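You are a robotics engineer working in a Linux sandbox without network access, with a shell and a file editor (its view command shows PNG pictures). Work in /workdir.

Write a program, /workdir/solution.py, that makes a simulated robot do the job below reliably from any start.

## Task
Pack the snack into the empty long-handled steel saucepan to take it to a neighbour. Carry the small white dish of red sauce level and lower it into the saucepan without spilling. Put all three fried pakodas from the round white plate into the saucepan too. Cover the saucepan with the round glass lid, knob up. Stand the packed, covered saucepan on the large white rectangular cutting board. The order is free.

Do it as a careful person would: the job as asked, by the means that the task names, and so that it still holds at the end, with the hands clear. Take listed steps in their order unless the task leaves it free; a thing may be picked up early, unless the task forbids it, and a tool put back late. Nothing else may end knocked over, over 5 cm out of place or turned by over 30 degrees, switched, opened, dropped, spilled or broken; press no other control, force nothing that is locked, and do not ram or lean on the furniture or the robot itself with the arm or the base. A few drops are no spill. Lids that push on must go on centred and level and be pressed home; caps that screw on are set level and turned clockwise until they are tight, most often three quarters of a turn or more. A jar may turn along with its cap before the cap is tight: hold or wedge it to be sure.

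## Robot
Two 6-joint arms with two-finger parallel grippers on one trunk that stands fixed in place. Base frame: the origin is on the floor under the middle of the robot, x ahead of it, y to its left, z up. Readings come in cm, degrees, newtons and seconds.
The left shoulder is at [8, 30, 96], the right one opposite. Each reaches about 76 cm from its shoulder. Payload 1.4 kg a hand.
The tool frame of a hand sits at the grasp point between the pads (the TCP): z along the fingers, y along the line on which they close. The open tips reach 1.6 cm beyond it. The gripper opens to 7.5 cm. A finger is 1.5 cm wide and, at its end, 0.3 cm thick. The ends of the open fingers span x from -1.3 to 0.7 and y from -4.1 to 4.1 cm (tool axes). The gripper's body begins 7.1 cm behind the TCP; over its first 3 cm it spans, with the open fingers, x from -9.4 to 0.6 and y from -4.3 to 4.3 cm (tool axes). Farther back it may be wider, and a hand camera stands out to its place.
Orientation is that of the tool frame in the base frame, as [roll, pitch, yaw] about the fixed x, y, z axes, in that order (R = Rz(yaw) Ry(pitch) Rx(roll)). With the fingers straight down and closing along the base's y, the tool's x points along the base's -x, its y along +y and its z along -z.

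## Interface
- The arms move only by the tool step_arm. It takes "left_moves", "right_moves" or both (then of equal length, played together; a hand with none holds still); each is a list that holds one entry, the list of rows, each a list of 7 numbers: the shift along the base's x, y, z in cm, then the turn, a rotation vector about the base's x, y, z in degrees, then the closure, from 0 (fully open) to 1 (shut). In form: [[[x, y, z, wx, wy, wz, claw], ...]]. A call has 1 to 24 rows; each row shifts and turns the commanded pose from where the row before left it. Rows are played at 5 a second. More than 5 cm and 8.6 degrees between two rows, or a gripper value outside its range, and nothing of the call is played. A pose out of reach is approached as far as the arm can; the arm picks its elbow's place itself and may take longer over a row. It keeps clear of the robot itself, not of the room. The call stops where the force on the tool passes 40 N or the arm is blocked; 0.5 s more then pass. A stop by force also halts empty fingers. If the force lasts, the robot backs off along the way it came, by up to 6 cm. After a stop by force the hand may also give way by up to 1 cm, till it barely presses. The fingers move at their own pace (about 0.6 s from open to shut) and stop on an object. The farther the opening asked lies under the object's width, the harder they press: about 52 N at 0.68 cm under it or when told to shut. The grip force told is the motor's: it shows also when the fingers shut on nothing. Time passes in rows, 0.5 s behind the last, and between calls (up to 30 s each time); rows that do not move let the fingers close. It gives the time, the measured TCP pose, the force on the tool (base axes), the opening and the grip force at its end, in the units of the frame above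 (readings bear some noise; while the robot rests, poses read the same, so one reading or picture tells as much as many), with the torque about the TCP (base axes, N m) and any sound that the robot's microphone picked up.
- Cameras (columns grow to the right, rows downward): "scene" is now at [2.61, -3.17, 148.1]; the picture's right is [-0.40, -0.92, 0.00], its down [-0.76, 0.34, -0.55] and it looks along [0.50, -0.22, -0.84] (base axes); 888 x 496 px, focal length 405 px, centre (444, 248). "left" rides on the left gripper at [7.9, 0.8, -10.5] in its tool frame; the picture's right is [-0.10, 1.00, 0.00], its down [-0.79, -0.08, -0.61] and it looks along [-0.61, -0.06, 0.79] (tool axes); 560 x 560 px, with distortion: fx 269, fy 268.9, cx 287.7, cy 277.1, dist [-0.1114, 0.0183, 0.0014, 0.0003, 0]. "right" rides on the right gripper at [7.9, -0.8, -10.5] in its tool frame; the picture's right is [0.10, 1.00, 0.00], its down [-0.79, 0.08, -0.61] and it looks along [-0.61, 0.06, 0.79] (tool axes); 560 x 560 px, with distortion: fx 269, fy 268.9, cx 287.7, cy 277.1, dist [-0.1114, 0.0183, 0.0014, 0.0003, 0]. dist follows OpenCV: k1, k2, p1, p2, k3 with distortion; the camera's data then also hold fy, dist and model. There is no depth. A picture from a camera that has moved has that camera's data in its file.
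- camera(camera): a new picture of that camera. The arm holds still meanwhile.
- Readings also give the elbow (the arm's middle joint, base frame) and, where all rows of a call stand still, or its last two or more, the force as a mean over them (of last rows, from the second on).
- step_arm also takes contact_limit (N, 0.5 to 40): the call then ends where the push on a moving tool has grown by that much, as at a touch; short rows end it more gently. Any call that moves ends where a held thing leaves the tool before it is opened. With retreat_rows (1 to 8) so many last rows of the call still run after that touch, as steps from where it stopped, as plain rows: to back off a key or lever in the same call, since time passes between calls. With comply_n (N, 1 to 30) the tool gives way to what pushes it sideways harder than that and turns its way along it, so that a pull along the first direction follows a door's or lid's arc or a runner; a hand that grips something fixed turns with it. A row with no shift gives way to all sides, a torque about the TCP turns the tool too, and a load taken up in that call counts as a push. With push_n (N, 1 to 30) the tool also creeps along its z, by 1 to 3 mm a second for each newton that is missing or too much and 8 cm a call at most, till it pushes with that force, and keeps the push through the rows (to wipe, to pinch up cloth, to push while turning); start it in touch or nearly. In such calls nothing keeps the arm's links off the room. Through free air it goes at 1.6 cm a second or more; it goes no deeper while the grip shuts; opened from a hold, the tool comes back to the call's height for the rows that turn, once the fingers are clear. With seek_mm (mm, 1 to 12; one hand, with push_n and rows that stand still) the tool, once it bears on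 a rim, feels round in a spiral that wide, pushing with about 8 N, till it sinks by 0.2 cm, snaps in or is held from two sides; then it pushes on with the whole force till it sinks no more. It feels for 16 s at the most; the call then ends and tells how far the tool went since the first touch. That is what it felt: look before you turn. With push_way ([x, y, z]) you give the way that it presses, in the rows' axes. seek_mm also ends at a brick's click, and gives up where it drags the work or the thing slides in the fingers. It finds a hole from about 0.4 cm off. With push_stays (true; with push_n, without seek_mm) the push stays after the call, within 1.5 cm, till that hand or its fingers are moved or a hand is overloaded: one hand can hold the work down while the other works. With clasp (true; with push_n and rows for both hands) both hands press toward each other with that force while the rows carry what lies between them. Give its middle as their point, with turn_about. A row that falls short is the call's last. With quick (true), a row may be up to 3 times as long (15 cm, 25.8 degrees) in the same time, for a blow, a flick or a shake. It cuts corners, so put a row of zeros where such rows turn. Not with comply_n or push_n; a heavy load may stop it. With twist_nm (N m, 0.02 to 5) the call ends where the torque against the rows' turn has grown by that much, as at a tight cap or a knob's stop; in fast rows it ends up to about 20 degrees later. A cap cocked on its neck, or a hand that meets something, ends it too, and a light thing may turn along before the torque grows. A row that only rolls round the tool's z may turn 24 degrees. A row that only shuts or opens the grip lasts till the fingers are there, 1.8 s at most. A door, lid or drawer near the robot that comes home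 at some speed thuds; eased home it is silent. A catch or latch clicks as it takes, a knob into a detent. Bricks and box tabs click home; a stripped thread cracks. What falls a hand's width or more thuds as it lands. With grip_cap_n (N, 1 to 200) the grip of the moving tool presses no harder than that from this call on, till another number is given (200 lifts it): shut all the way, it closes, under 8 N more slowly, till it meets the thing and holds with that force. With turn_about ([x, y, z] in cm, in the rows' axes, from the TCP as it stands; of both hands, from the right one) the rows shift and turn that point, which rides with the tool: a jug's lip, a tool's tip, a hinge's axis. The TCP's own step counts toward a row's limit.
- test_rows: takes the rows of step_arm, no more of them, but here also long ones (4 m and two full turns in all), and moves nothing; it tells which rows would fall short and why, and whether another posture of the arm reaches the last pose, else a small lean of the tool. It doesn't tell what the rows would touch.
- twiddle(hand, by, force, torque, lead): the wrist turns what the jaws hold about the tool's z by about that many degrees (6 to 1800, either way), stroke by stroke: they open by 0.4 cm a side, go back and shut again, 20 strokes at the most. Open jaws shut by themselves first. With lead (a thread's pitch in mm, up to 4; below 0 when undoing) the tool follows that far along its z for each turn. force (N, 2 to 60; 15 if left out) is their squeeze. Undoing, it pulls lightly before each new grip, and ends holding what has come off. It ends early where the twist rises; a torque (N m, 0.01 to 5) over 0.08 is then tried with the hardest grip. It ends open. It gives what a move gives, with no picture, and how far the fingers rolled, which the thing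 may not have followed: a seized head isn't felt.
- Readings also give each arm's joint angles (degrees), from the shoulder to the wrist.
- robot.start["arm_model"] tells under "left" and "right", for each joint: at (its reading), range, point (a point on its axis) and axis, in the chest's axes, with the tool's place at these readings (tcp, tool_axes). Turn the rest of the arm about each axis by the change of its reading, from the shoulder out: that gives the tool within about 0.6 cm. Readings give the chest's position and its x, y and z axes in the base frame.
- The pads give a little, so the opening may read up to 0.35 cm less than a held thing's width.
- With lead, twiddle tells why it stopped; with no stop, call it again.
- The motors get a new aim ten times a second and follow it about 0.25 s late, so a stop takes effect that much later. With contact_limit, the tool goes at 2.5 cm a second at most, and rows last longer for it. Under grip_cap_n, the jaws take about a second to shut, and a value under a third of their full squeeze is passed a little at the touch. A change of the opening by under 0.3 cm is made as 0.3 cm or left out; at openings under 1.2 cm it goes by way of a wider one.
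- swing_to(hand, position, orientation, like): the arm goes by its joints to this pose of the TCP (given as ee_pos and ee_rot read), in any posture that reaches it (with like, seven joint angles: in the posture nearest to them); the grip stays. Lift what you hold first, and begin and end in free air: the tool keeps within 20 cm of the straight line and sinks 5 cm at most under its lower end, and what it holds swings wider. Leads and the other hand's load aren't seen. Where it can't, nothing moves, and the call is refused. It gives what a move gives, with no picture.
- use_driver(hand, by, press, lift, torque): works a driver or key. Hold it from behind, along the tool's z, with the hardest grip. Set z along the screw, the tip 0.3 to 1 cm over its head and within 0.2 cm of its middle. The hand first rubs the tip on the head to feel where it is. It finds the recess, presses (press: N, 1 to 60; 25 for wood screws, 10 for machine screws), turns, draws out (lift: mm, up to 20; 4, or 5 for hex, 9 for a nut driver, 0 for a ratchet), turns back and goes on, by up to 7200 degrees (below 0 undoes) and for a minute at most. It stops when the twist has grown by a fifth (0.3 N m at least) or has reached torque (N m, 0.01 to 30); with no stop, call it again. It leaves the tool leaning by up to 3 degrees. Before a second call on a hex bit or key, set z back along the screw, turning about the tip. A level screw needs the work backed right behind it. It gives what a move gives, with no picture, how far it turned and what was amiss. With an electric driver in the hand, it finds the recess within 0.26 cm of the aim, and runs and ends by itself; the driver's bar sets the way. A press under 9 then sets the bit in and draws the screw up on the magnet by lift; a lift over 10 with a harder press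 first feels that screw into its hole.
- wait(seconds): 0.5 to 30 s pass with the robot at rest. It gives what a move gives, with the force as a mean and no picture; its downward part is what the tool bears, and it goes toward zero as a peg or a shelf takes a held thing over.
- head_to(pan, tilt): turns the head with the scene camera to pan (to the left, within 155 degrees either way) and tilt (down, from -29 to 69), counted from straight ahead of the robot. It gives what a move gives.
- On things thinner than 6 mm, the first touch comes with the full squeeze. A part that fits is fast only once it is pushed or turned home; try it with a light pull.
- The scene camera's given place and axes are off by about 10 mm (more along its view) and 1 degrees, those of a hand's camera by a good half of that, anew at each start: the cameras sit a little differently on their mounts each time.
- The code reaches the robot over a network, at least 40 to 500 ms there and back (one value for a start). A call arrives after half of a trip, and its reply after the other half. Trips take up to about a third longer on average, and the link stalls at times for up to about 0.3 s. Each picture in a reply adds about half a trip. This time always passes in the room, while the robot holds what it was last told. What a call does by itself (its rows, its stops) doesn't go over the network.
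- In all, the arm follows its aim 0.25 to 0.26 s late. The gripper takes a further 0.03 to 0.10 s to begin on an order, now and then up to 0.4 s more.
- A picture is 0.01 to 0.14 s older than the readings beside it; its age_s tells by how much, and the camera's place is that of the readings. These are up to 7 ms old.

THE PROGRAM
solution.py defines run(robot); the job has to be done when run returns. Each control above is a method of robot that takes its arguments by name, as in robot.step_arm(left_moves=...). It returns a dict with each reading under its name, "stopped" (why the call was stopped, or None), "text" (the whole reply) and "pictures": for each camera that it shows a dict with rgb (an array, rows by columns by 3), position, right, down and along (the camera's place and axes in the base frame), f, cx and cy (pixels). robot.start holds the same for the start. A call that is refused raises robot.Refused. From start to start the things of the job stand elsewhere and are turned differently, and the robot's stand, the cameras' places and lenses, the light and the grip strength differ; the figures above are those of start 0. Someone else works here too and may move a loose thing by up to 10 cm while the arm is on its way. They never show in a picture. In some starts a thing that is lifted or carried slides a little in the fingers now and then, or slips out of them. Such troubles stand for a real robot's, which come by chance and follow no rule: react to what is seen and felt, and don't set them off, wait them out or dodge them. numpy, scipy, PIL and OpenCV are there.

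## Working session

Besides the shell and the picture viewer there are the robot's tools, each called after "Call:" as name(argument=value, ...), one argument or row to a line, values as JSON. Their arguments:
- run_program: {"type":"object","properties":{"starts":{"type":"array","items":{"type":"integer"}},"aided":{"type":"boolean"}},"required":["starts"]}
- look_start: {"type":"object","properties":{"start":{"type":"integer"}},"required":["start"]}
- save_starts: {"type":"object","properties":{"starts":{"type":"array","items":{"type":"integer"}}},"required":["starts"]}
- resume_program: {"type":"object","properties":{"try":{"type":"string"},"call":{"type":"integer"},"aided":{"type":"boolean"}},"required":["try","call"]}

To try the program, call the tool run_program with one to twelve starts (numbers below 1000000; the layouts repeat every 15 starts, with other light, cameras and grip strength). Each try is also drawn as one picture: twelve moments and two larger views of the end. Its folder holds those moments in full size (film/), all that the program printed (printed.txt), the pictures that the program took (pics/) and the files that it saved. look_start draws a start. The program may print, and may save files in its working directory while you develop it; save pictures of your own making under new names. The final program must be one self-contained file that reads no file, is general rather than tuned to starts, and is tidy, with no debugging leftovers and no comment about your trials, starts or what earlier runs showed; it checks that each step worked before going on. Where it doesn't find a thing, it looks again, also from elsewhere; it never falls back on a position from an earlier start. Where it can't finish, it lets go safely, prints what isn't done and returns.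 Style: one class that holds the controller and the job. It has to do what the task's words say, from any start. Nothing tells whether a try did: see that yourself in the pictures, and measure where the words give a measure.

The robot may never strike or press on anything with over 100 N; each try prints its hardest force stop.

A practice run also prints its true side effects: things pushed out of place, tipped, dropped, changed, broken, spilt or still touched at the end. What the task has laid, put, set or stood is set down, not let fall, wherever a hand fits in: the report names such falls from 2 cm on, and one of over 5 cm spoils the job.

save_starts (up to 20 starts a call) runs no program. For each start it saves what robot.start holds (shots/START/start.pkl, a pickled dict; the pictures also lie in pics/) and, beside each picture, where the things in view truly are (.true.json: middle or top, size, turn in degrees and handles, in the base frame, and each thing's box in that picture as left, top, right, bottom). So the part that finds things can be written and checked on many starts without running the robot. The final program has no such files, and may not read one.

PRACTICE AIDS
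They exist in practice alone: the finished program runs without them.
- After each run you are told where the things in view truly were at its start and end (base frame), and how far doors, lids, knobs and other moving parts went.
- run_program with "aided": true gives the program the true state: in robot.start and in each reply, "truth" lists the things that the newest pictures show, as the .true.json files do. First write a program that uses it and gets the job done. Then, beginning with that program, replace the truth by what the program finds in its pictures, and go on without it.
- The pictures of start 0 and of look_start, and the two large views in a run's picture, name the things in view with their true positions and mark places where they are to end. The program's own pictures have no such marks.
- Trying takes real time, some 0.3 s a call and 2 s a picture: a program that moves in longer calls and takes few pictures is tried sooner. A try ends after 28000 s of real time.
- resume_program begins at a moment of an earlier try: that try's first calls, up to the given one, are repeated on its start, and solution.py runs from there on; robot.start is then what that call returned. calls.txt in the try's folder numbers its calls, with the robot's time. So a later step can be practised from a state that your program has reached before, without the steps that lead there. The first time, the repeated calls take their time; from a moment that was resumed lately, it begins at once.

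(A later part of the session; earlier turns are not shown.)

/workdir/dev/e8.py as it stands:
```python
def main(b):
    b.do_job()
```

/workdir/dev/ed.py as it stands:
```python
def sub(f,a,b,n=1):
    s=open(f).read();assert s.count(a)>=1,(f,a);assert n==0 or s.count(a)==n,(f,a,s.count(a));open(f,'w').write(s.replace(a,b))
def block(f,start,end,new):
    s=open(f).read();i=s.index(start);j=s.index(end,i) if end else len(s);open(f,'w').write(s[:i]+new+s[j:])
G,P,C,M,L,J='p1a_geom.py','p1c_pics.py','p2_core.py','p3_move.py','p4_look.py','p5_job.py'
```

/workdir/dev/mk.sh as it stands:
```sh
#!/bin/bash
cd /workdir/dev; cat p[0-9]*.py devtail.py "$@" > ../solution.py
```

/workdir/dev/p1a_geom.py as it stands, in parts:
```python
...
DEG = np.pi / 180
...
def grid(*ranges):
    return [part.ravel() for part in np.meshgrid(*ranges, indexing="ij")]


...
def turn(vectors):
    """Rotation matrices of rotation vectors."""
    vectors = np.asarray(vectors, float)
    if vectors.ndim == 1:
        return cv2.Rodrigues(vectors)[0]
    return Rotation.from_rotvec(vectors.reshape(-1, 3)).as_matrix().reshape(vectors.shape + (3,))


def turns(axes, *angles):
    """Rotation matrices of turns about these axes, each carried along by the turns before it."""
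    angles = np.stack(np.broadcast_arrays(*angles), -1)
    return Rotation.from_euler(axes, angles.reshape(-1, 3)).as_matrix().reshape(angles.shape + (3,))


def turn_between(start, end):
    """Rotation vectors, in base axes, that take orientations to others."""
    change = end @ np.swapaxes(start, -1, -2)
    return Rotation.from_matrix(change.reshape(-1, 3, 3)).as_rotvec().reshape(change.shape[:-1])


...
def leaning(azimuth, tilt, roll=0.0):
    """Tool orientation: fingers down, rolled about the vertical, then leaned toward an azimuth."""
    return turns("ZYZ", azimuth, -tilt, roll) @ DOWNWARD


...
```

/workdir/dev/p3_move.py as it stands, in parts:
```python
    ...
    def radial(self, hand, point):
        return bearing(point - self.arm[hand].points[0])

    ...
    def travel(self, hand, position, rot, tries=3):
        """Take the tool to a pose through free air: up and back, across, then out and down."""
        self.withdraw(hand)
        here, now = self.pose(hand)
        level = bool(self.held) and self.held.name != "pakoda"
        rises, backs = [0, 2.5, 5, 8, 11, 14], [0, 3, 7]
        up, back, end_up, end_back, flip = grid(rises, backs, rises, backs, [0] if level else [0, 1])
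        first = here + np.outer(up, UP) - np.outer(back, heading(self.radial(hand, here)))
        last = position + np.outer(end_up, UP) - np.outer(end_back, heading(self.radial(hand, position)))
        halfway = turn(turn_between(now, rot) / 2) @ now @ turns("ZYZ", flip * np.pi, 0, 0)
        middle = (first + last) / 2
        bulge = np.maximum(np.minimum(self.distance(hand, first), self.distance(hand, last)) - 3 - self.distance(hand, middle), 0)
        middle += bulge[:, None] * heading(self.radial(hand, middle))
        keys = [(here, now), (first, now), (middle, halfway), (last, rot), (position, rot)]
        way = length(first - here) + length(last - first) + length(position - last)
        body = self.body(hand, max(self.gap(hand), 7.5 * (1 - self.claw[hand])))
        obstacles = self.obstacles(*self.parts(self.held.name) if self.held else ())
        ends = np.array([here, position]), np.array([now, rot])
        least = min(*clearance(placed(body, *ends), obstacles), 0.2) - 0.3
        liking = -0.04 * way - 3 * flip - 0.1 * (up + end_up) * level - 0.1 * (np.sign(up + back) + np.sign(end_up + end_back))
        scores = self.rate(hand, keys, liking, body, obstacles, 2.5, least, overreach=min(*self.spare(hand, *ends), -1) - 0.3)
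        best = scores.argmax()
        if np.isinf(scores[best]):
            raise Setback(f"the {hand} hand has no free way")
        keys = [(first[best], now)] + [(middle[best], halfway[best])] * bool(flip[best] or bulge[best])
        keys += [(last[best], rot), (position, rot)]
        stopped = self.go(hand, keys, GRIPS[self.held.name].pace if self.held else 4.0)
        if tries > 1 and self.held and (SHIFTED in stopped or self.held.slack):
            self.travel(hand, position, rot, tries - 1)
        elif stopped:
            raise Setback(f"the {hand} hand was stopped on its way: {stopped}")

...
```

```bash
cd /workdir/dev; cat p1c_pics.py devtail.py; cat /tmp/sim_*.txt | cut -c1-220 | tail -60
```

```text
# ---------------------------------------------------------------------------- pictures

def read_picture(picture):
    """A picture with its camera's data, and images in which the sauce and the batter stand out bright."""
    rgb = cv2.GaussianBlur(picture["rgb"].astype(np.float32), (0, 0), 0.8)
    grey = rgb.mean(axis=2)
    white = np.percentile(grey, 98)
    cast = np.median(rgb[(grey > 0.7 * white) & (grey <= 0.95 * white)], axis=0)
    red, green, blue = np.moveaxis(rgb * cast.mean() / cast, 2, 0)
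    sauce = 150 * np.maximum(red - green - np.maximum(green - blue, 0), 0) / (red + 40)
    batter = (np.minimum(red, green) - blue - np.maximum(red - 1.25 * green, 0)) / (green + 40)
    return SimpleNamespace(rgb=picture["rgb"], grey=grey, white=white, hidden=np.zeros(grey.shape, bool),
                           coloured={"dish": sauce, "pakoda": batter},
                           position=np.array(picture["position"], float),
                           axes=nearest_rotation([picture[k] for k in ("right", "down", "along")]),
                           focal=np.array([picture["f"], picture.get("fy", picture["f"])], float),
                           centre=np.array([picture["cx"], picture["cy"]], float),
                           lens=np.array(picture.get("dist", np.zeros(5)), float))


def to_pixels(view, points):
    """Pixels of points given in the camera's own axes."""
    depth = np.maximum(points[..., 2], 1e-2)
    x, y = points[..., 0] / depth, points[..., 1] / depth
    k1, k2, p1, p2, k3 = view.lens
    r2 = np.minimum(x * x + y * y, 4.0)
    gain = 1 + r2 * (k1 + r2 * (k2 + r2 * k3))
    return view.centre + view.focal * np.stack([x * gain + 2 * p1 * x * y + p2 * (r2 + 2 * x * x),
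                                                y * gain + 2 * p2 * x * y + p1 * (r2 + 2 * y * y)], -1)


def project(view, points):
    return to_pixels(view, (points - view.position) @ view.axes.T)


def visible(view, pixels):
    size = np.array(view.grey.shape[::-1])
    index = np.clip(pixels, 0, size - 1).round().astype(int)
    inside = ((pixels > 2) & (pixels < size - 3)).all(axis=-1)
    return inside & ~view.hidden[index[..., 1], index[..., 0]]


def sample(image, pixels):
    return map_coordinates(image, [pixels[..., 1], pixels[..., 0]], order=1, mode="nearest")


def plan_view(view, name, middle, half, cell):
    """A thing's image as seen from straight above, on the level plane through a point."""
    count = next_fast_len(int(2 * half / cell))
    steps = (np.arange(count) - count / 2) * cell
    points = middle + np.stack(np.meshgrid(steps, steps, [0.0], indexing="ij"), -1)[:, :, 0]
    pixels = project(view, points)
    image = cv2.remap(view.coloured.get(name, view.grey), np.clip(pixels, -9, 2000).astype(np.float32), None,
                      cv2.INTER_LINEAR, borderMode=cv2.BORDER_REPLICATE)
    return SimpleNamespace(points=points, image=image, cell=cell, seen=visible(view, pixels))


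def silhouette(name, eye, yaw=0.0):
    """The anticlockwise outline of a thing seen from a point, both relative to the middle of its rim.
    For the dish it is the outline of the sauce, as far as the rim leaves that in view."""
    if name == "board":
        sides = heading(yaw + np.repeat(np.arange(4), 18) * np.pi / 2)
        out, along = np.repeat(np.tile([BOARD_SIZE, BOARD_SIZE[::-1]], (2, 1)), 18, axis=0).T[..., None] / 2
        points = sides * out + np.cross(UP, sides) * (along - 2) * np.tile(np.linspace(-1, 1, 18), 4)[:, None]
        return points - RIMS[name][1] * UP * (((eye - points) * sides).sum(axis=1) > 0)[:, None]
    if name == "dish":
        points = circle(SAUCE_RADIUS) - SAUCE_DEPTH * UP
        points = points + (eye - points) * SAUCE_DEPTH / (max(eye[2], 0.5) + SAUCE_DEPTH)
        return points * np.minimum(1, DISH_INSIDE / flat(points))[:, None]
    return circle(RIMS[name][0])


def outline_responses(plan, outlines):
    """For each outline, how well the edges of a plan view run along it when it lies at each cell."""
    down, across = np.gradient(cv2.GaussianBlur(plan.image, (0, 0), 0.25 / plan.cell), plan.cell)
    spectrum = fft2((down + 1j * across) ** 2 * plan.seen / (down ** 2 + across ** 2 + 20 ** 2))
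    responses = []
    for outline in outlines:
        normals = -np.exp(2j * bearing(np.roll(outline, -1, axis=0) - np.roll(outline, 1, axis=0)))
        kernel = np.zeros(spectrum.shape, np.complex64)
        np.add.at(kernel, tuple(np.round(outline[:, :2] / plan.cell).astype(int).T), normals / len(outline))
        responses.append(ifft2(spectrum * fft2(kernel).conj()).real)
    return np.array(responses)


def peaks(response, spacing, least):
    """The cells of a response's local maxima, the highest first."""
    cells = np.argwhere((response == maximum_filter(response, spacing)) & (response > least))
    return [tuple(cell) for cell in cells[np.argsort(-response[tuple(cells.T)])]]


def find_edges(view, name, pixels, units, span):
    """For each point of an outline: its outward normal, as long as its unit, the offset of the
    nearby edge from bright to dark along it, whether that edge is clear, and whether the place
    is in view. Before something white, steel may be the darker side."""
    tangent = np.roll(pixels, -1, axis=0) - np.roll(pixels, 1, axis=0)
    normal = np.stack([-tangent[:, 1], tangent[:, 0]], 1) * (units / (flat(tangent) + 1e-9))[:, None]
    offsets = np.arange(-span, span + 0.01, 0.5)
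    line = pixels[:, None] + offsets[:, None] * normal[:, None]
    image = view.coloured.get(name, view.grey)
    step = sample(image, line - 0.75 * normal[:, None]) - sample(image, line + 0.75 * normal[:, None])
    if name in ("pan", "lid"):
        beyond = np.min([sample(image, line + out * normal[:, None]) for out in (1.5, 4, 7)], axis=0)
        step = np.where(beyond > 0.62 * view.white, np.abs(step), step)
    best = (step * (1 - 0.3 * (offsets / span) ** 2)).argmax(axis=1)
    inner = np.clip(best, 1, len(offsets) - 2)
    before, at, after = (step[np.arange(len(pixels)), inner + k] for k in (-1, 0, 1))
    offset = offsets[inner] + 0.25 * np.clip((before - after) / (before - 2 * at + after - 1e-9), -2, 2)
    in_view = visible(view, line).all(axis=1)
    return normal, offset, in_view & (at > 5) & (best == inner), in_view


def fit_outline(view, name, outline, guess, mean, cov, free, spans):
    """Fit the free values of a state with a Gaussian prior, so that outline(state), a closed row
    of points in camera axes, lies on the picture's edges. Offsets count in pixels or, close to
    the camera, in larger units."""
    state = guess.copy()
    for span in spans:
        points = outline(state)
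        pixels, units = to_pixels(view, points), np.clip(20 / length(points), 1, 2.5)
        normal, offset, clear, in_view = find_edges(view, name, pixels, units, span)
        slopes = np.zeros((len(pixels), len(state)))
        for k in free:
            nudged = state.copy()
            nudged[k] += 1e-4
            slopes[:, k] = ((to_pixels(view, outline(nudged)) - pixels) * normal).sum(axis=1) / units ** 2 / 1e-4
        rest, prior = offset, np.linalg.inv(cov)
        for scale in (span / 2, span / 3, span / 4, span / 5):
            weight = clear / (1 + (rest / scale) ** 2) ** 2 / max(1.0, span / 3) ** 2
            information = prior + slopes.T @ (weight[:, None] * slopes)
            step = np.linalg.solve(information, slopes.T @ (weight * offset) + prior @ (mean - state))
            rest = offset - slopes @ step
        state = state + step
    on_edge = clear & (np.abs(rest) < 1.2)
    return SimpleNamespace(state=state, cov=np.linalg.inv(information), support=on_edge.mean(),
                           match=on_edge.sum() / max(in_view.sum(), 1))


def fit_band(view, name, middle):
    """How the lid or the dish lies near a place, from both edges of its rim: the first three values
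    of the fit are its shift, the other two its tilt about x and y."""
    inner, edges = (circle(GLASS_RADIUS, 60) + 0.1 * UP, "lid") if name == "lid" else (circle(DISH_INSIDE, 60), "plate")
    band = np.vstack([circle(RIMS[name][0], 60), inner[::-1]])
    cov = np.diag(np.square([2, 2, 0.6, 10 * DEG, 10 * DEG]))

    def outline(state):
        return (placed(band, middle + state[:3], turn(np.r_[state[3:], 0])) - view.position) @ view.axes.T

    poses = (0.4, 0, 0), (0.4, 0.3, 7), (1.1, 0.4, 6), (1.6, 0.4, 9), (2.4, 0.6, 14), (3.5, 0.7, 0)
    guesses = [np.r_[miss * way[:2], rise, tilt * DEG * np.cross(way, UP)[:2]]
               for way in circle(1, 8) for miss, rise, tilt in poses]
    fits = [fit_outline(view, edges, outline, guess, np.zeros(5), cov, range(5), (10, 6, 4, 3)) for guess in guesses]
    return max(fits, key=lambda fit: fit.support)


def looks_like(view, name, rim):
    """Whether what lies inside a rim at this place looks like the thing of that name."""
    def inside(image, *shares, rise=0.0):
        pixels = project(view, rim + rise * UP + np.vstack([circle(RIMS[name][0] * share, 36) for share in shares]))
        pixels = pixels[visible(view, pixels)]
        return sample(image, pixels) if len(pixels) > 10 else np.array([np.nan])

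    if name == "dish":
        return np.percentile(inside(view.coloured[name], 0.2, 0.4, 0.6), 70) > 35
    if name == "lid":
        return np.median(inside(view.grey, 0.05, 0.1, rise=KNOB_OVER_RIM)) < 0.45 * view.white
    low, middle = np.percentile(inside(view.grey, 0.45, 0.6, 0.75, 0.82), [20, 50]) / view.white
    if name == "pan":
        return low < 0.7 and middle > 0.2 and np.percentile(inside(view.coloured["pakoda"], 0.3, 0.6, 0.8), 70) < 2 * BATTER
    return low > 0.6


def handle_scores(view, rim):
    """For each whole degree round the saucepan, how clearly a pair of edges runs outward there."""
    angles, radii = degrees(0, 359, 1), np.linspace(11, HANDLE_END - 1.5, 24)[:, None, None]
    line = rim + radii * heading(angles) - np.interp(radii, *HANDLE_PROFILE) * UP
    offsets = np.arange(0.6, 1.7, 0.25)[:, None, None, None]
    edges, shown = [], True
    for side in (-1, 1):
        pixels = project(view, line + offsets * heading(angles + side * np.pi / 2))
        grey = sample(view.grey, pixels).reshape(len(offsets), 4, -1, len(angles))
        step = np.abs(np.median(grey[2:] - grey[:-2], axis=2)).max(axis=0)
        edges.append(step / (step + 12))
        shown = shown & visible(view, pixels).reshape(grey.shape).all(axis=(0, 2))
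    return gaussian_filter1d(((np.minimum(*edges) - 0.35) * shown).mean(axis=0), 1.0, mode="wrap")


def find_pakodas(view, middle, radius):
    """The middles of the pakodas that lie within a radius of a point, at that point's height."""
    plan = plan_view(view, "pakoda", middle, radius + 4, 0.15)
    batter = ((plan.image > BATTER) & plan.seen).astype(np.uint8)
    batter = cv2.morphologyEx(batter, cv2.MORPH_CLOSE, cv2.getStructuringElement(cv2.MORPH_ELLIPSE, (5, 5)))
    thickness = plan.cell * cv2.GaussianBlur(cv2.distanceTransform(batter, cv2.DIST_L2, 5), (0, 0), 1.5)
    cores = []
    for cell in peaks(thickness, int(1.6 / plan.cell), 0.75):
        if all(flat(plan.points[cell] - other) > 2.3 for other in cores):
            cores.append(plan.points[cell])
    if not cores:
        return []
    points, colours = plan.points[batter > 0], plan.image[batter > 0]
    distances = flat(points - np.array(cores)[:, None])
    blobs = (distances == distances.min(axis=0)) & (distances < 2.3)
    found = [points[blob].mean(axis=0) for blob in blobs if colours[blob].mean() > 1.5 * BATTER]
    return [place for place in found if flat(place - middle) < radius]


def narrow_side(view, place):
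    """The direction across which a pakoda is narrowest, as a complex number with twice its angle.
    The more oblong the pakoda, the larger the number."""
    plan = plan_view(view, "pakoda", place, 3.5, 0.15)
    batter = ((plan.image > BATTER) & plan.seen & (flat(plan.points - place) < 2.5)).astype(np.uint8)
    batter = cv2.morphologyEx(batter, cv2.MORPH_CLOSE, cv2.getStructuringElement(cv2.MORPH_ELLIPSE, (11, 11)))
    points, eye = plan.points[batter > 0] @ [1, 1j, 0], view.position - place
    return (PAKODA_MIDDLE * (eye @ [1, 1j, 0]) / eye[2]) ** 2 - 4 * np.mean((points - points.mean()) ** 2)


def gripper_outline(view):
    """The dark gripper against a bright background: its mask and its contour."""
    large = cv2.resize(view.rgb.max(axis=2).astype(np.float32), None, fx=4, fy=4, interpolation=cv2.INTER_CUBIC)
    dark = cv2.morphologyEx((large < 100).astype(np.uint8), cv2.MORPH_OPEN, np.ones((7, 7)))
    labels = cv2.connectedComponents(dark)[1]
    body = (labels == labels[int(0.9 * len(labels)), labels.shape[1] // 2]).astype(np.uint8)
    contour = max(cv2.findContours(body, cv2.RETR_EXTERNAL, cv2.CHAIN_APPROX_NONE)[0], key=len)
    return body[2::4, 2::4], contour[:, 0] / 4 - 0.375


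def fit_mount(view, side, gap, position, axes):
    """The hand camera's true place and axes in the tool frame, from the corners of the fingers."""
    corners = (FINGER_CORNERS + np.outer(FINGER_SIDES, [0, gap / 2, 0])) * [1, side, 1]
    ways = np.array([[0, -1], [0, -1], [1, 0], [-1, 0], [-0.7, -0.7]]) * [side, 1]
    contour = gripper_outline(view)[1]

    def expected(x):
        return to_pixels(view, (corners - position - x[:3] @ axes) @ (turn(x[3:]) @ axes).T)

    x = np.zeros(6)
    for windows in ([45, 45, 70, 70, 0], [12, 12, 20, 20, 14]):
        found, weight = expected(x), np.zeros((5, 1))
        for k, window in enumerate(windows):
            near = contour[flat(contour - found[k]) < window]
            if len(near):
                reach = near @ ways[k]
                found[k], weight[k] = near[reach > reach.max() - 0.6].mean(axis=0), 2 if k < 2 else 1
        fit = least_squares(lambda x: np.r_[(weight * (expected(x) - found)).ravel(),
                                            x / [0.35, 0.35, 0.8, 0.007, 0.007, 0.007]], x, loss="soft_l1")
        x = fit.x
    good = weight.all() and np.sort(np.abs(fit.fun[:10]))[-3] < 1.5
    return SimpleNamespace(position=position + x[:3] @ axes, axes=turn(x[3:]) @ axes, good=good)



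import pickle,builtins,traceback,time,copy,zlib
np.set_printoptions(precision=2,suppress=True,linewidth=200)
_out=open('out.txt','w')
def print(*a): builtins.print(*a,file=_out,flush=True)
NAMES={'pan':'saucepan','dish':'dip dish','plate':'side plate','lid':'saucepan lid','board':'plastic board','pakoda':'pakoda'}
class Spy:
    def __init__(s,robot):
        s.robot=robot;s.start=robot.start;s.Refused=robot.Refused;s.log=[];s.moves=[];s.wall=[];s.last=robot.start;s.tag='';s.truth={};s.calls=0;s.owner=None;s.note(robot.start)
    def note(s,r):
        fresh={}
        for t in r.get('truth') or []: fresh.setdefault(t['name'],[]).append(t)
        s.truth.update(fresh);s.fresh=fresh
    def __getattr__(s,name):
        def call(**kw):
            t0=time.time();r=getattr(s.robot,name)(**kw);s.calls+=1;s.note(r);s.wall.append((name,time.time()-t0,r.get('time_s')))
            if name=='camera':
                c=kw['camera'];o=s.owner
                tag='/'.join(f.name for f in traceback.extract_stack()[:-1] if hasattr(SnackPacker,f.name) and f.name not in('picture','do_job','look','attempt'))
                tag='/'.join(dict.fromkeys(tag.split('/')))
                s.log.append(dict(tag=tag,call=s.calls,cam=c,pic=r['pictures'][c],read={k:v for k,v in s.last.items() if k not in('pictures','truth')},truth=r.get('truth'),state=o.state.copy(),cov=o.cov.copy(),base=dict(o.base),
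                    extra=copy.deepcopy({k:v for k,v in vars(o).items() if k not in('robot','spy','arm','mount','reading','state','cov','base')})))
                print(f'  pic {len(s.log)-1} [{s.calls} {s.last["time_s"]}s] {c} {tag}')
            elif 'time_s' in r:
                s.last=r;s.moves.append(dict(call=s.calls,name=name,kw=kw,read={k:v for k,v in r.items() if k!='pictures'}))
                for l in r['text'].split('\n'):
                    if 'reach' in l or 'sound' in l or 'hear' in l: print('   !',s.calls,l)
                if r['stopped']: print('   STOP',s.calls,r['stopped'])
            return r
        return call
class Dev(SnackPacker):
    def __init__(s,robot):
        s.spy=Spy(robot);s.spy.owner=s;SnackPacker.__init__(s,s.spy)
    def say(s,h,t=''):
        r=s.reading;print(f'[{s.spy.calls} {r["time_s"]}s]',t,h,s.pose(h)[0],'gap',r[h+'_finger_gap'],'grip',r[h+'_grasp_force'],'F',r.get(h+'_mean force',r[h+'_contact_force']))
    def true(s,n,near=None):
        T=s.spy.truth.get(NAMES[n])
        if not T: return None
        t=min(T,key=lambda t:flat(np.array(t['centre'])-(near if near is not None else 0)));c=np.array(t['centre'])
        if n=='pan': c=c-8.3*heading(t['yaw']*DEG)
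        return c,t
    def tell(s,n,est=None,t0=''):
        x=s.true(n,est)
        if x is None: print('     ',t0,n,'est',est);return
        c,t=x;print('     ',t0,n,'true',c,'yaw',t['yaw'],'tilt',t['tilt'],t['foot_top_z'],'' if NAMES[n] in s.spy.fresh else '(old)','' if est is None else f'err {(est-c)[:2]}')
    def sight(s,view,name,*a,**k):
        r=SnackPacker.sight(s,view,name,*a,**k)
        if r is None: s.tell(name,s.rim(name),'NOT SEEN')
        else: s.tell(name,r,'seen')
        return r
    def see_pakodas(s,view,known,middle,radius):
        r=SnackPacker.see_pakodas(s,view,known,middle,radius)
        print('      pakodas',len(r),*[f'{p} err {(p-s.true("pakoda",p)[0])[:2] if s.true("pakoda",p) else ""}' for p in r])
        return r
    def move(s,h,p,R,**k):
        r=SnackPacker.move(s,h,p,R,**k);s.say(h,f'move short {r:.2f} rot {length(turn_between(s.pose(h)[1],R))/DEG:.1f}')
        if s.held: s.tell(s.held.name,None if s.held.name!='pakoda' else s.pose(h)[0])
        return r
    def set_gap(s,h,*a,**k):
        SnackPacker.set_gap(s,h,*a,**k);s.say(h,f'gap {a}')
    def take(s,h,n,*a,**k):
        print(f'== take {n} {h}');s.before_take(n);SnackPacker.take(s,h,n,*a,**k)
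    def lift(s):
        h,n=s.held.hand,s.held.name
        if n!='pakoda': s.picture(h)
        SnackPacker.lift(s)
        if n!='pakoda': s.picture(h)
        if n=='pan': s.picture('scene')
    def sight_cover(s,view):
        r=SnackPacker.sight_cover(s,view);print('   COVER',r,'tilt',s.tilt["lid"]/DEG,'base',s.base['lid']-s.base['pan'],'off',s.rim('lid')-s.rim('pan'));s.tell('lid',s.rim('lid'));s.tell('pan',s.rim('pan'));return r
    def sight_dish(s,view):
        r=SnackPacker.sight_dish(s,view)
        if s.tilt['dish'].any(): print('   LEAN',s.tilt['dish']/DEG);s.tell('dish',r)
        return r
    def before_take(s,n): pass
    def land(s,p,R):
        r=SnackPacker.land(s,p,R);s.say(s.held.hand,f'landed {r:.2f} {(s.pose(s.held.hand)[0]-p)}');s.tell(s.held.name);return r
    def let_go(s):
        n,h=s.held.name,s.held.hand;SnackPacker.let_go(s);s.tell(n,s.pose(h)[0] if n=='pakoda' else s.rim(n),'let go')
    def set_down(s,*a,**k):
        n=s.held.name;print(f'== set_down {n}',a[1:]);return SnackPacker.set_down(s,*a,**k)
    def save(s):
        for m in s.mount.values(): m.view=SimpleNamespace(**{k:v for k,v in vars(m.view).items() if k not in('fits','fit')})
        pickle.dump(dict(start=s.spy.start,log=s.spy.log,moves=s.spy.moves,wall=s.spy.wall,mount=s.mount,end={k:v for k,v in vars(s).items() if k not in('robot','spy')}),open('log.pkl','wb'))
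def run(robot):
    b=Dev(robot);t=time.process_time()
    try: main(b)
    except Exception: print(traceback.format_exc());builtins.print('EXC')
    finally:
        print('END',b.reading['time_s'],'calls',b.spy.calls,'pics',len(b.spy.log),'cpu',time.process_time()-t);b.save()
9 d54.7 hd178.0 T302 calls120 elbow43 cpu116 
   pan th50 sw17 sp10.6 -> [45.1  0. ] d47.7 room3.5 sp7.5 sc-0.3 
   dish th42 sw-5 sp2.3 -> [51.5 21.3] d44.3 room2.8 sp10.5 sc0.0 
   dish th28 sw25 sp8.3 -> r3.1@75 room0.4 sp2.6 sc-0.9 
   pan th50 sw-26 sp9.1 -> [ 69.2 -29.6] d61.2 room3.5 sp1.3 sc-0.5 
   lid th61 sw-30 sp1.1 -> r0.0@-0 room3.3 sp1.2 sc-0.0
The job is done.
10 d49.2 hd0.0 T304 calls120 elbow41 cpu106 
   pan th50 sw16 sp10.9 -> [47.  2.] d48.0 room3.5 sp7.6 sc-0.1 
   dish th36 sw-8 sp1.6 -> [51.5 26.3] d43.6 room2.8 sp10.0 sc0.0 
   dish th28 sw25 sp8.4 -> r3.1@75 room0.4 sp1.9 sc-1.0 
   pan th50 sw-6 sp12.3 -> [ 69.2 -26.1] d61.3 room3.5 sp1.6 sc-0.5 
   lid th61 sw0 sp6.2 -> r0.0@-4 room3.3 sp0.9 sc-0.0
The job is done.
11 d46.3 hd0.0 T300 calls119 elbow43 cpu62 
   pan th50 sw15 sp8.7 -> [47.  5.] d46.3 room3.5 sp9.4 sc-0.1 
   dish th31 sw-2 sp1.6 -> [51.5 31.3] d43.5 room2.9 sp8.7 sc0.0 
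   dish th25 sw28 sp7.4 -> r3.1@75 room0.6 sp1.5 sc-0.8 
   pan th50 sw-6 sp10.7 -> [ 68.5 -21.1] d61.1 room3.5 sp1.5 sc-1.0 
   lid th61 sw0 sp1.8 -> r0.0@-8 room3.3 sp0.9 sc0.0
The job is done.
8 d52.4 hd0.0 T267 calls111 elbow38 cpu56 
   pan th50 sw16 sp10.7 -> [45.2  0. ] d47.8 room3.5 sp6.8 sc-0.2 
   take th4 close4 ytilt4 z89.5 sp3.9 
   take th4 close-6 ytilt-4 z89.5 sp3.1 
   take th4 close10 ytilt-4 z89.5 sp0.9 
   dish th48 sw-18 sp2.2 -> [51.5 21.3] d44.3 room2.7 sp7.0 sc0.0 
   dish th25 sw28 sp7.1 -> r3.1@75 room0.6 sp1.3 sc-0.7 
   pan th50 sw-16 sp10.8 -> [ 69.  -29.6] d61.0 room3.5 sp0.9 sc-0.4 
   lid th61 sw0 sp1.2 -> r0.0@-0 room3.5 sp1.0 sc0.0
The job is done.
9 d54.7 hd178.0 T266 calls112 elbow43 cpu61 
   pan th50 sw17 sp10.6 -> [45.1  0. ] d47.7 room3.5 sp7.5 sc-0.3 
   take th4 close4 ytilt4 z89.5 sp3.9 
   take th4 close-6 ytilt-4 z89.5 sp3.1 
   take th4 close10 ytilt-4 z89.5 sp0.9 
   dish th42 sw-5 sp2.3 -> [51.5 21.3] d44.3 room2.8 sp10.5 sc0.0 
   dish th25 sw28 sp7.1 -> r3.1@75 room0.6 sp1.4 sc-0.7 
   pan th50 sw-26 sp9.1 -> [ 69.  -29.6] d61.0 room3.5 sp1.4 sc-0.4 
   lid th61 sw-30 sp1.0 -> r0.0@-0 room3.5 sp1.5 sc-0.0
The job is done.
10 d49.2 hd0.0 T272 calls113 elbow43 cpu53 
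   pan th50 sw16 sp10.9 -> [47.  2.] d48.0 room3.5 sp7.6 sc-0.1 
   take th4 close10 ytilt4 z89.5 sp4.0 
   take th4 close-10 ytilt-4 z89.5 sp4.0 
   take th4 close16 ytilt-4 z89.5 sp0.9 
   dish th36 sw-8 sp1.6 -> [51.5 26.3] d43.6 room2.8 sp10.0 sc0.0 
   dish th28 sw25 sp8.4 -> r3.1@85 room0.5 sp0.8 sc-0.8 
   pan th50 sw-6 sp12.3 -> [ 69.  -26.1] d61.1 room3.5 sp1.8 sc-0.5 
   lid th61 sw0 sp5.9 -> r0.0@-4 room3.5 sp1.2 sc-0.0
The job is done.
11 d46.3 hd0.0 T266 calls112 elbow43 cpu32 
   pan th50 sw15 sp8.7 -> [47.  5.] d46.3 room3.5 sp9.4 sc-0.1 
   take th4 close-4 ytilt-4 z89.5 sp4.2 
   take th4 close7 ytilt4 z89.5 sp4.1 
   take th4 close12 ytilt-4 z89.5 sp2.1 
   dish th31 sw-2 sp1.6 -> [51.5 31.3] d43.5 room2.9 sp8.7 sc0.0 
   dish th28 sw25 sp8.4 -> r3.1@65 room0.4 sp3.8 sc-1.1 
   pan th50 sw4 sp12.2 -> [ 69.  -21.1] d61.6 room3.5 sp1.3 sc-0.9 
   lid th61 sw0 sp1.6 -> r0.0@-8 room3.5 sp1.5 sc-0.0
```

```bash
cd /workdir/dev; cat off.py | head -40; cat lay.py; ./mk.sh e8.py; time python sim.py "[7,12]" 2>&1 | cut -c1-260
```

```text
import view as V,glob,os,sys,pickle
_src=''.join(open(f'/workdir/dev/{f}').read() for f in sorted(os.listdir('/workdir/dev')) if f[0]=='p' and f[1].isdigit() and f.endswith('.py'))
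exec(_src)
np.set_printoptions(precision=2,suppress=True,linewidth=200)
class Fake:
    def camera(s,camera): return {'pictures':{camera:s.pic}}
def at(D,i):
    r=Fake();r.start=D['start'];b=SnackPacker(r);b.mount=D['mount'];e=D['log'][i]
    b.reading=e['read'];n=len(e['state']);b.state[:n]=e['state'];b.cov[:n,:n]=e['cov'];b.base.update(e['base']);r.pic=e['pic']
    for k,v in e.get('extra',{}).items(): setattr(b,k,v)
    return b,b.picture(e['cam'])
def truth(D,i,n): return [t for t in D['log'][i]['truth'] or [] if t['name']==n]
def draw(v,curves,S=1,im=None):
    im=cv2.resize(v.rgb,None,fx=S,fy=S,interpolation=cv2.INTER_CUBIC) if im is None else im
    for c,col in zip(curves,[(0,255,0),(255,0,255),(0,255,255),(255,255,0)]*9):
        for p in c: cv2.circle(im,tuple(int(x) for x in np.clip((p+.5)*S,-999,9999)),1,col,-1)
    return im if v.camera=='scene' else np.ascontiguousarray(im[::-1,::-1])
def rect(c,s,z):
    P=np.array([[-1,-1],[1,-1],[1,1],[-1,1],[-1,-1]])*np.array(s)/2+c
    return np.vstack([np.c_[np.linspace(a,b,40)[3:-3],np.full(34,z)] for a,b in zip(P,P[1:])])
def true_pose(b,v,T,spans=(25,20,12,8,5,3,3)):
    h=v.camera;c=np.array(T['dip dish'][:2]+[89.95])
    B=rect(T['plastic board'][:2],[26,38],88.1);B[68:,2]=87.1
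    shapes=[circle(9.96,144)+(T['side plate'][:2]+[88.9]),B,c+silhouette('dish',v.position-c)]
    x=np.zeros(6)
    def px(x,s): return to_pixels(v,(s-v.position-x[:3])@(v.axes@turn(x[3:]).T).T)
    for span in spans:
        obs=[]
        for s in shapes:
            p=px(x,s);n,o,cl,_=find_edges(v,p,span);obs.append((p+n*o[:,None],n,cl))
        f=least_squares(lambda x:np.r_[np.concatenate([(((px(x,s)-t)*n).sum(1))[cl] for s,(t,n,cl) in zip(shapes,obs)]),x/[1,1,1,.05,.05,.05]],x,loss='cauchy',f_scale=span/5);x=f.x
    m=b.mount[h];axes=v.axes@turn(x[3:]).T;tool=axes.T@m.axes;tcp=v.position+x[:3]-tool@m.position
    return tcp,tool,np.median(np.abs(f.fun)),[px(x,s) for s in shapes]
import json,glob,numpy as np
def layout(s):
    T={}
    for f in glob.glob(f'/workdir/shots/{s}/pics/*.true.json'):
        d=json.load(open(f))
        for t in (d if isinstance(d,list) else d['things']):
            if t['name']=='pakoda':
                L=T.setdefault('pakodas',[])
                if not any(np.allclose(t['centre'],c) for c in L): L.append(t['centre'])
            else: T[t['name']]=t
    p=T['saucepan'];y=np.radians(p['yaw'])
    return dict(pan=np.array(p['centre'][:2])-8.3*np.array([np.cos(y),np.sin(y)]),handle=p['yaw'],dish=np.array(T['dip dish']['centre'][:2]),plate=np.array(T['side plate']['centre'][:2]),lid=np.array(T['saucepan lid']['centre'][:2]) if 'saucepan lid' in T else None,board=np.array(T['board']['top'][:2]),byaw=T['board']['yaw'],pakodas=np.array(T['pakodas']))
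if __name__=='__main__':
    np.set_printoptions(precision=1,suppress=True)
    for s in range(15):
        l=layout(s);print(s,*[f'{k} {v}' for k,v in l.items() if k!='pakodas'])
TRAVEL [55.38 16.18 92.32] [48.75 -5.59 -0.87 95.06] [ 43.54  -1.61 100.22] [ 47.24  -5.98 -32.73 107.19] 1.8155299945863916 0.5618261794486696 135.55985909591843 set_down
Setback: the left hand has no free way
7 d55.9 hd0.0 T120 calls51 elbow48 cpu17 
   pan th50 sw17 sp10.6 -> [44.5 -3. ] d49.2 room3.5 sp5.1 sc-1.0 
   take th4 close7 ytilt3 z89.5 sp3.4 
   take th4 close-12 ytilt-4 z89.5 sp3.1 
   take th10 close-5 ytilt-10 z89.8 sp2.8
TRAVEL [55.38 16.18 92.32] [48.75 -5.59 -0.87 95.06] [ 43.75  -1.62 100.22] [ 47.38  -5.73 -32.72 107.16] 1.8155299946612118 0.5677125571457509 135.7036187466857 set_down
Setback: the left hand has no free way
12 d53.0 hd-168.0 T118 calls51 elbow48 cpu14 
   pan th50 sw17 sp9.7 -> [44.7 -3. ] d49.4 room3.5 sp10.3 sc-1.1 
   take th4 close7 ytilt3 z89.5 sp3.4 
   take th4 close-12 ytilt-4 z89.5 sp3.1 
   take th10 close-5 ytilt-10 z89.8 sp2.8
real	0m32.613s
user	0m33.144s
sys	0m2.357s
```

```bash
cd /workdir/dev; cat > e.py <<'EOF'
from ed import *
sub(M,'''        """Take the tool to a pose through free air: up and back, across, then out and down."""''','''        """Take the tool to a pose through free air: up and back, across, then out and down.
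        Where the wrist can't turn the short way round, it unwinds halfway."""''')
sub(M,"up, back, end_up, end_back, flip = grid(","up, back, end_up, end_back, unwind = grid(")
sub(M,"""        halfway = turn(turn_between(now, rot) / 2) @ now @ turns("ZYZ", flip * np.pi, 0, 0)
""","")
sub(M,"""        keys = [(here, now), (first, now), (middle, halfway), (last, rot), (position, rot)]
""","""        halfway = np.where(unwind[:, None, None], leaning(self.radial(hand, middle), 20 * DEG),
                           turn(turn_between(now, rot) / 2) @ now)
        keys = [(here, now), (first, now), (middle, halfway), (last, rot), (position, rot)]
""")
sub(M,"- 3 * flip -","- 3 * unwind -")
sub(M,"bool(flip[best] or","bool(unwind[best] or")
EOF
python e.py; ./mk.sh e8.py; (python sim.py "[7,12,14,0,1,2,3]" > /tmp/sim_a.txt 2>&1 & python sim.py "[4,5,6,8,9,10,11,13]" > /tmp/sim_b.txt 2>&1; wait); grep -hv "take th\|^   " /tmp/sim_a.txt /tmp/sim_b.txt | cut -c1-200
```

```text
The job is done.
7 d55.9 hd0.0 T275 calls114 elbow42 cpu26 
The job is done.
12 d53.0 hd-168.0 T274 calls114 elbow42 cpu29 
The job is done.
14 d52.1 hd150.0 T277 calls112 elbow37 cpu30 
The job is done.
0 d52.7 hd172.0 T269 calls112 elbow43 cpu30 
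The job is done.
1 d59.5 hd-175.0 T283 calls117 elbow42 cpu29 
The job is done.
2 d50.1 hd-101.0 T239 calls100 elbow16 cpu24 
The job is done.
3 d52.3 hd-163.0 T269 calls112 elbow44 cpu29 
The job is done.
4 d52.5 hd0.0 T253 calls102 elbow41 cpu27 
The job is done.
5 d52.4 hd0.0 T266 calls111 elbow37 cpu30 
The job is done.
6 d52.5 hd0.0 T268 calls112 elbow41 cpu30 
The job is done.
8 d52.4 hd0.0 T267 calls111 elbow38 cpu30 
The job is done.
9 d54.7 hd178.0 T266 calls112 elbow43 cpu31 
The job is done.
10 d49.2 hd0.0 T272 calls113 elbow43 cpu32 
The job is done.
11 d46.3 hd0.0 T266 calls112 elbow43 cpu26 
The job is done.
13 d51.2 hd176.0 T267 calls111 elbow42 cpu27 
```

```bash
cd /workdir/dev; grep -A8 "^2 d" /tmp/sim_a.txt | cut -c1-250; grep -h "^2 d" /tmp/sim_[0-9]*.txt | cut -c1-200; cat sum.sh; cat e8.py
```

```text
2 d50.1 hd-101.0 T239 calls100 elbow16 cpu24 
   take th4 close0 ytilt4 z89.5 sp2.4 
   take th4 close-29 ytilt4 z89.5 sp0.9 
   take th16 close-14 ytilt16 z90.1 sp2.2 
   dish th45 sw-4 sp0.9 -> [56.5 26.3] d48.6 room2.7 sp10.5 sc0.0 
   dish th28 sw-25 sp4.5 -> r3.1@-65 room0.5 sp1.3 sc-1.0 
   pan th56 sw-15 sp9.6 -> [ 72.8 -26.1] d64.9 room3.5 sp0.7 sc-7.7 
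   lid th61 sw0 sp4.7 -> r0.0@-3 room3.5 sp-0.8 sc-3.8
The job is done.
2 d50.1 hd-101.0 T277 calls108 elbow20 cpu95 
2 d50.1 hd-101.0 T239 calls100 elbow16 cpu42 
#!/bin/bash
for d in /workdir/runs/$(printf %03d $1)_start*; do s=${d##*start}; echo "#$s $(grep -E '^END' $d/out.txt | cut -c1-50) | $(grep -E '^(The job|Not done)' $d/out.txt | cut -c1-60)"; grep -E "Setback|COVER|Error|STOP" $d/out.txt | sed 's/  */ /g; s/stopped in row//' | cut -c1-${2:-120} | uniq -c | sed 's/  */ /g' | head -${3:-9}; done
def main(b):
    b.do_job()
```

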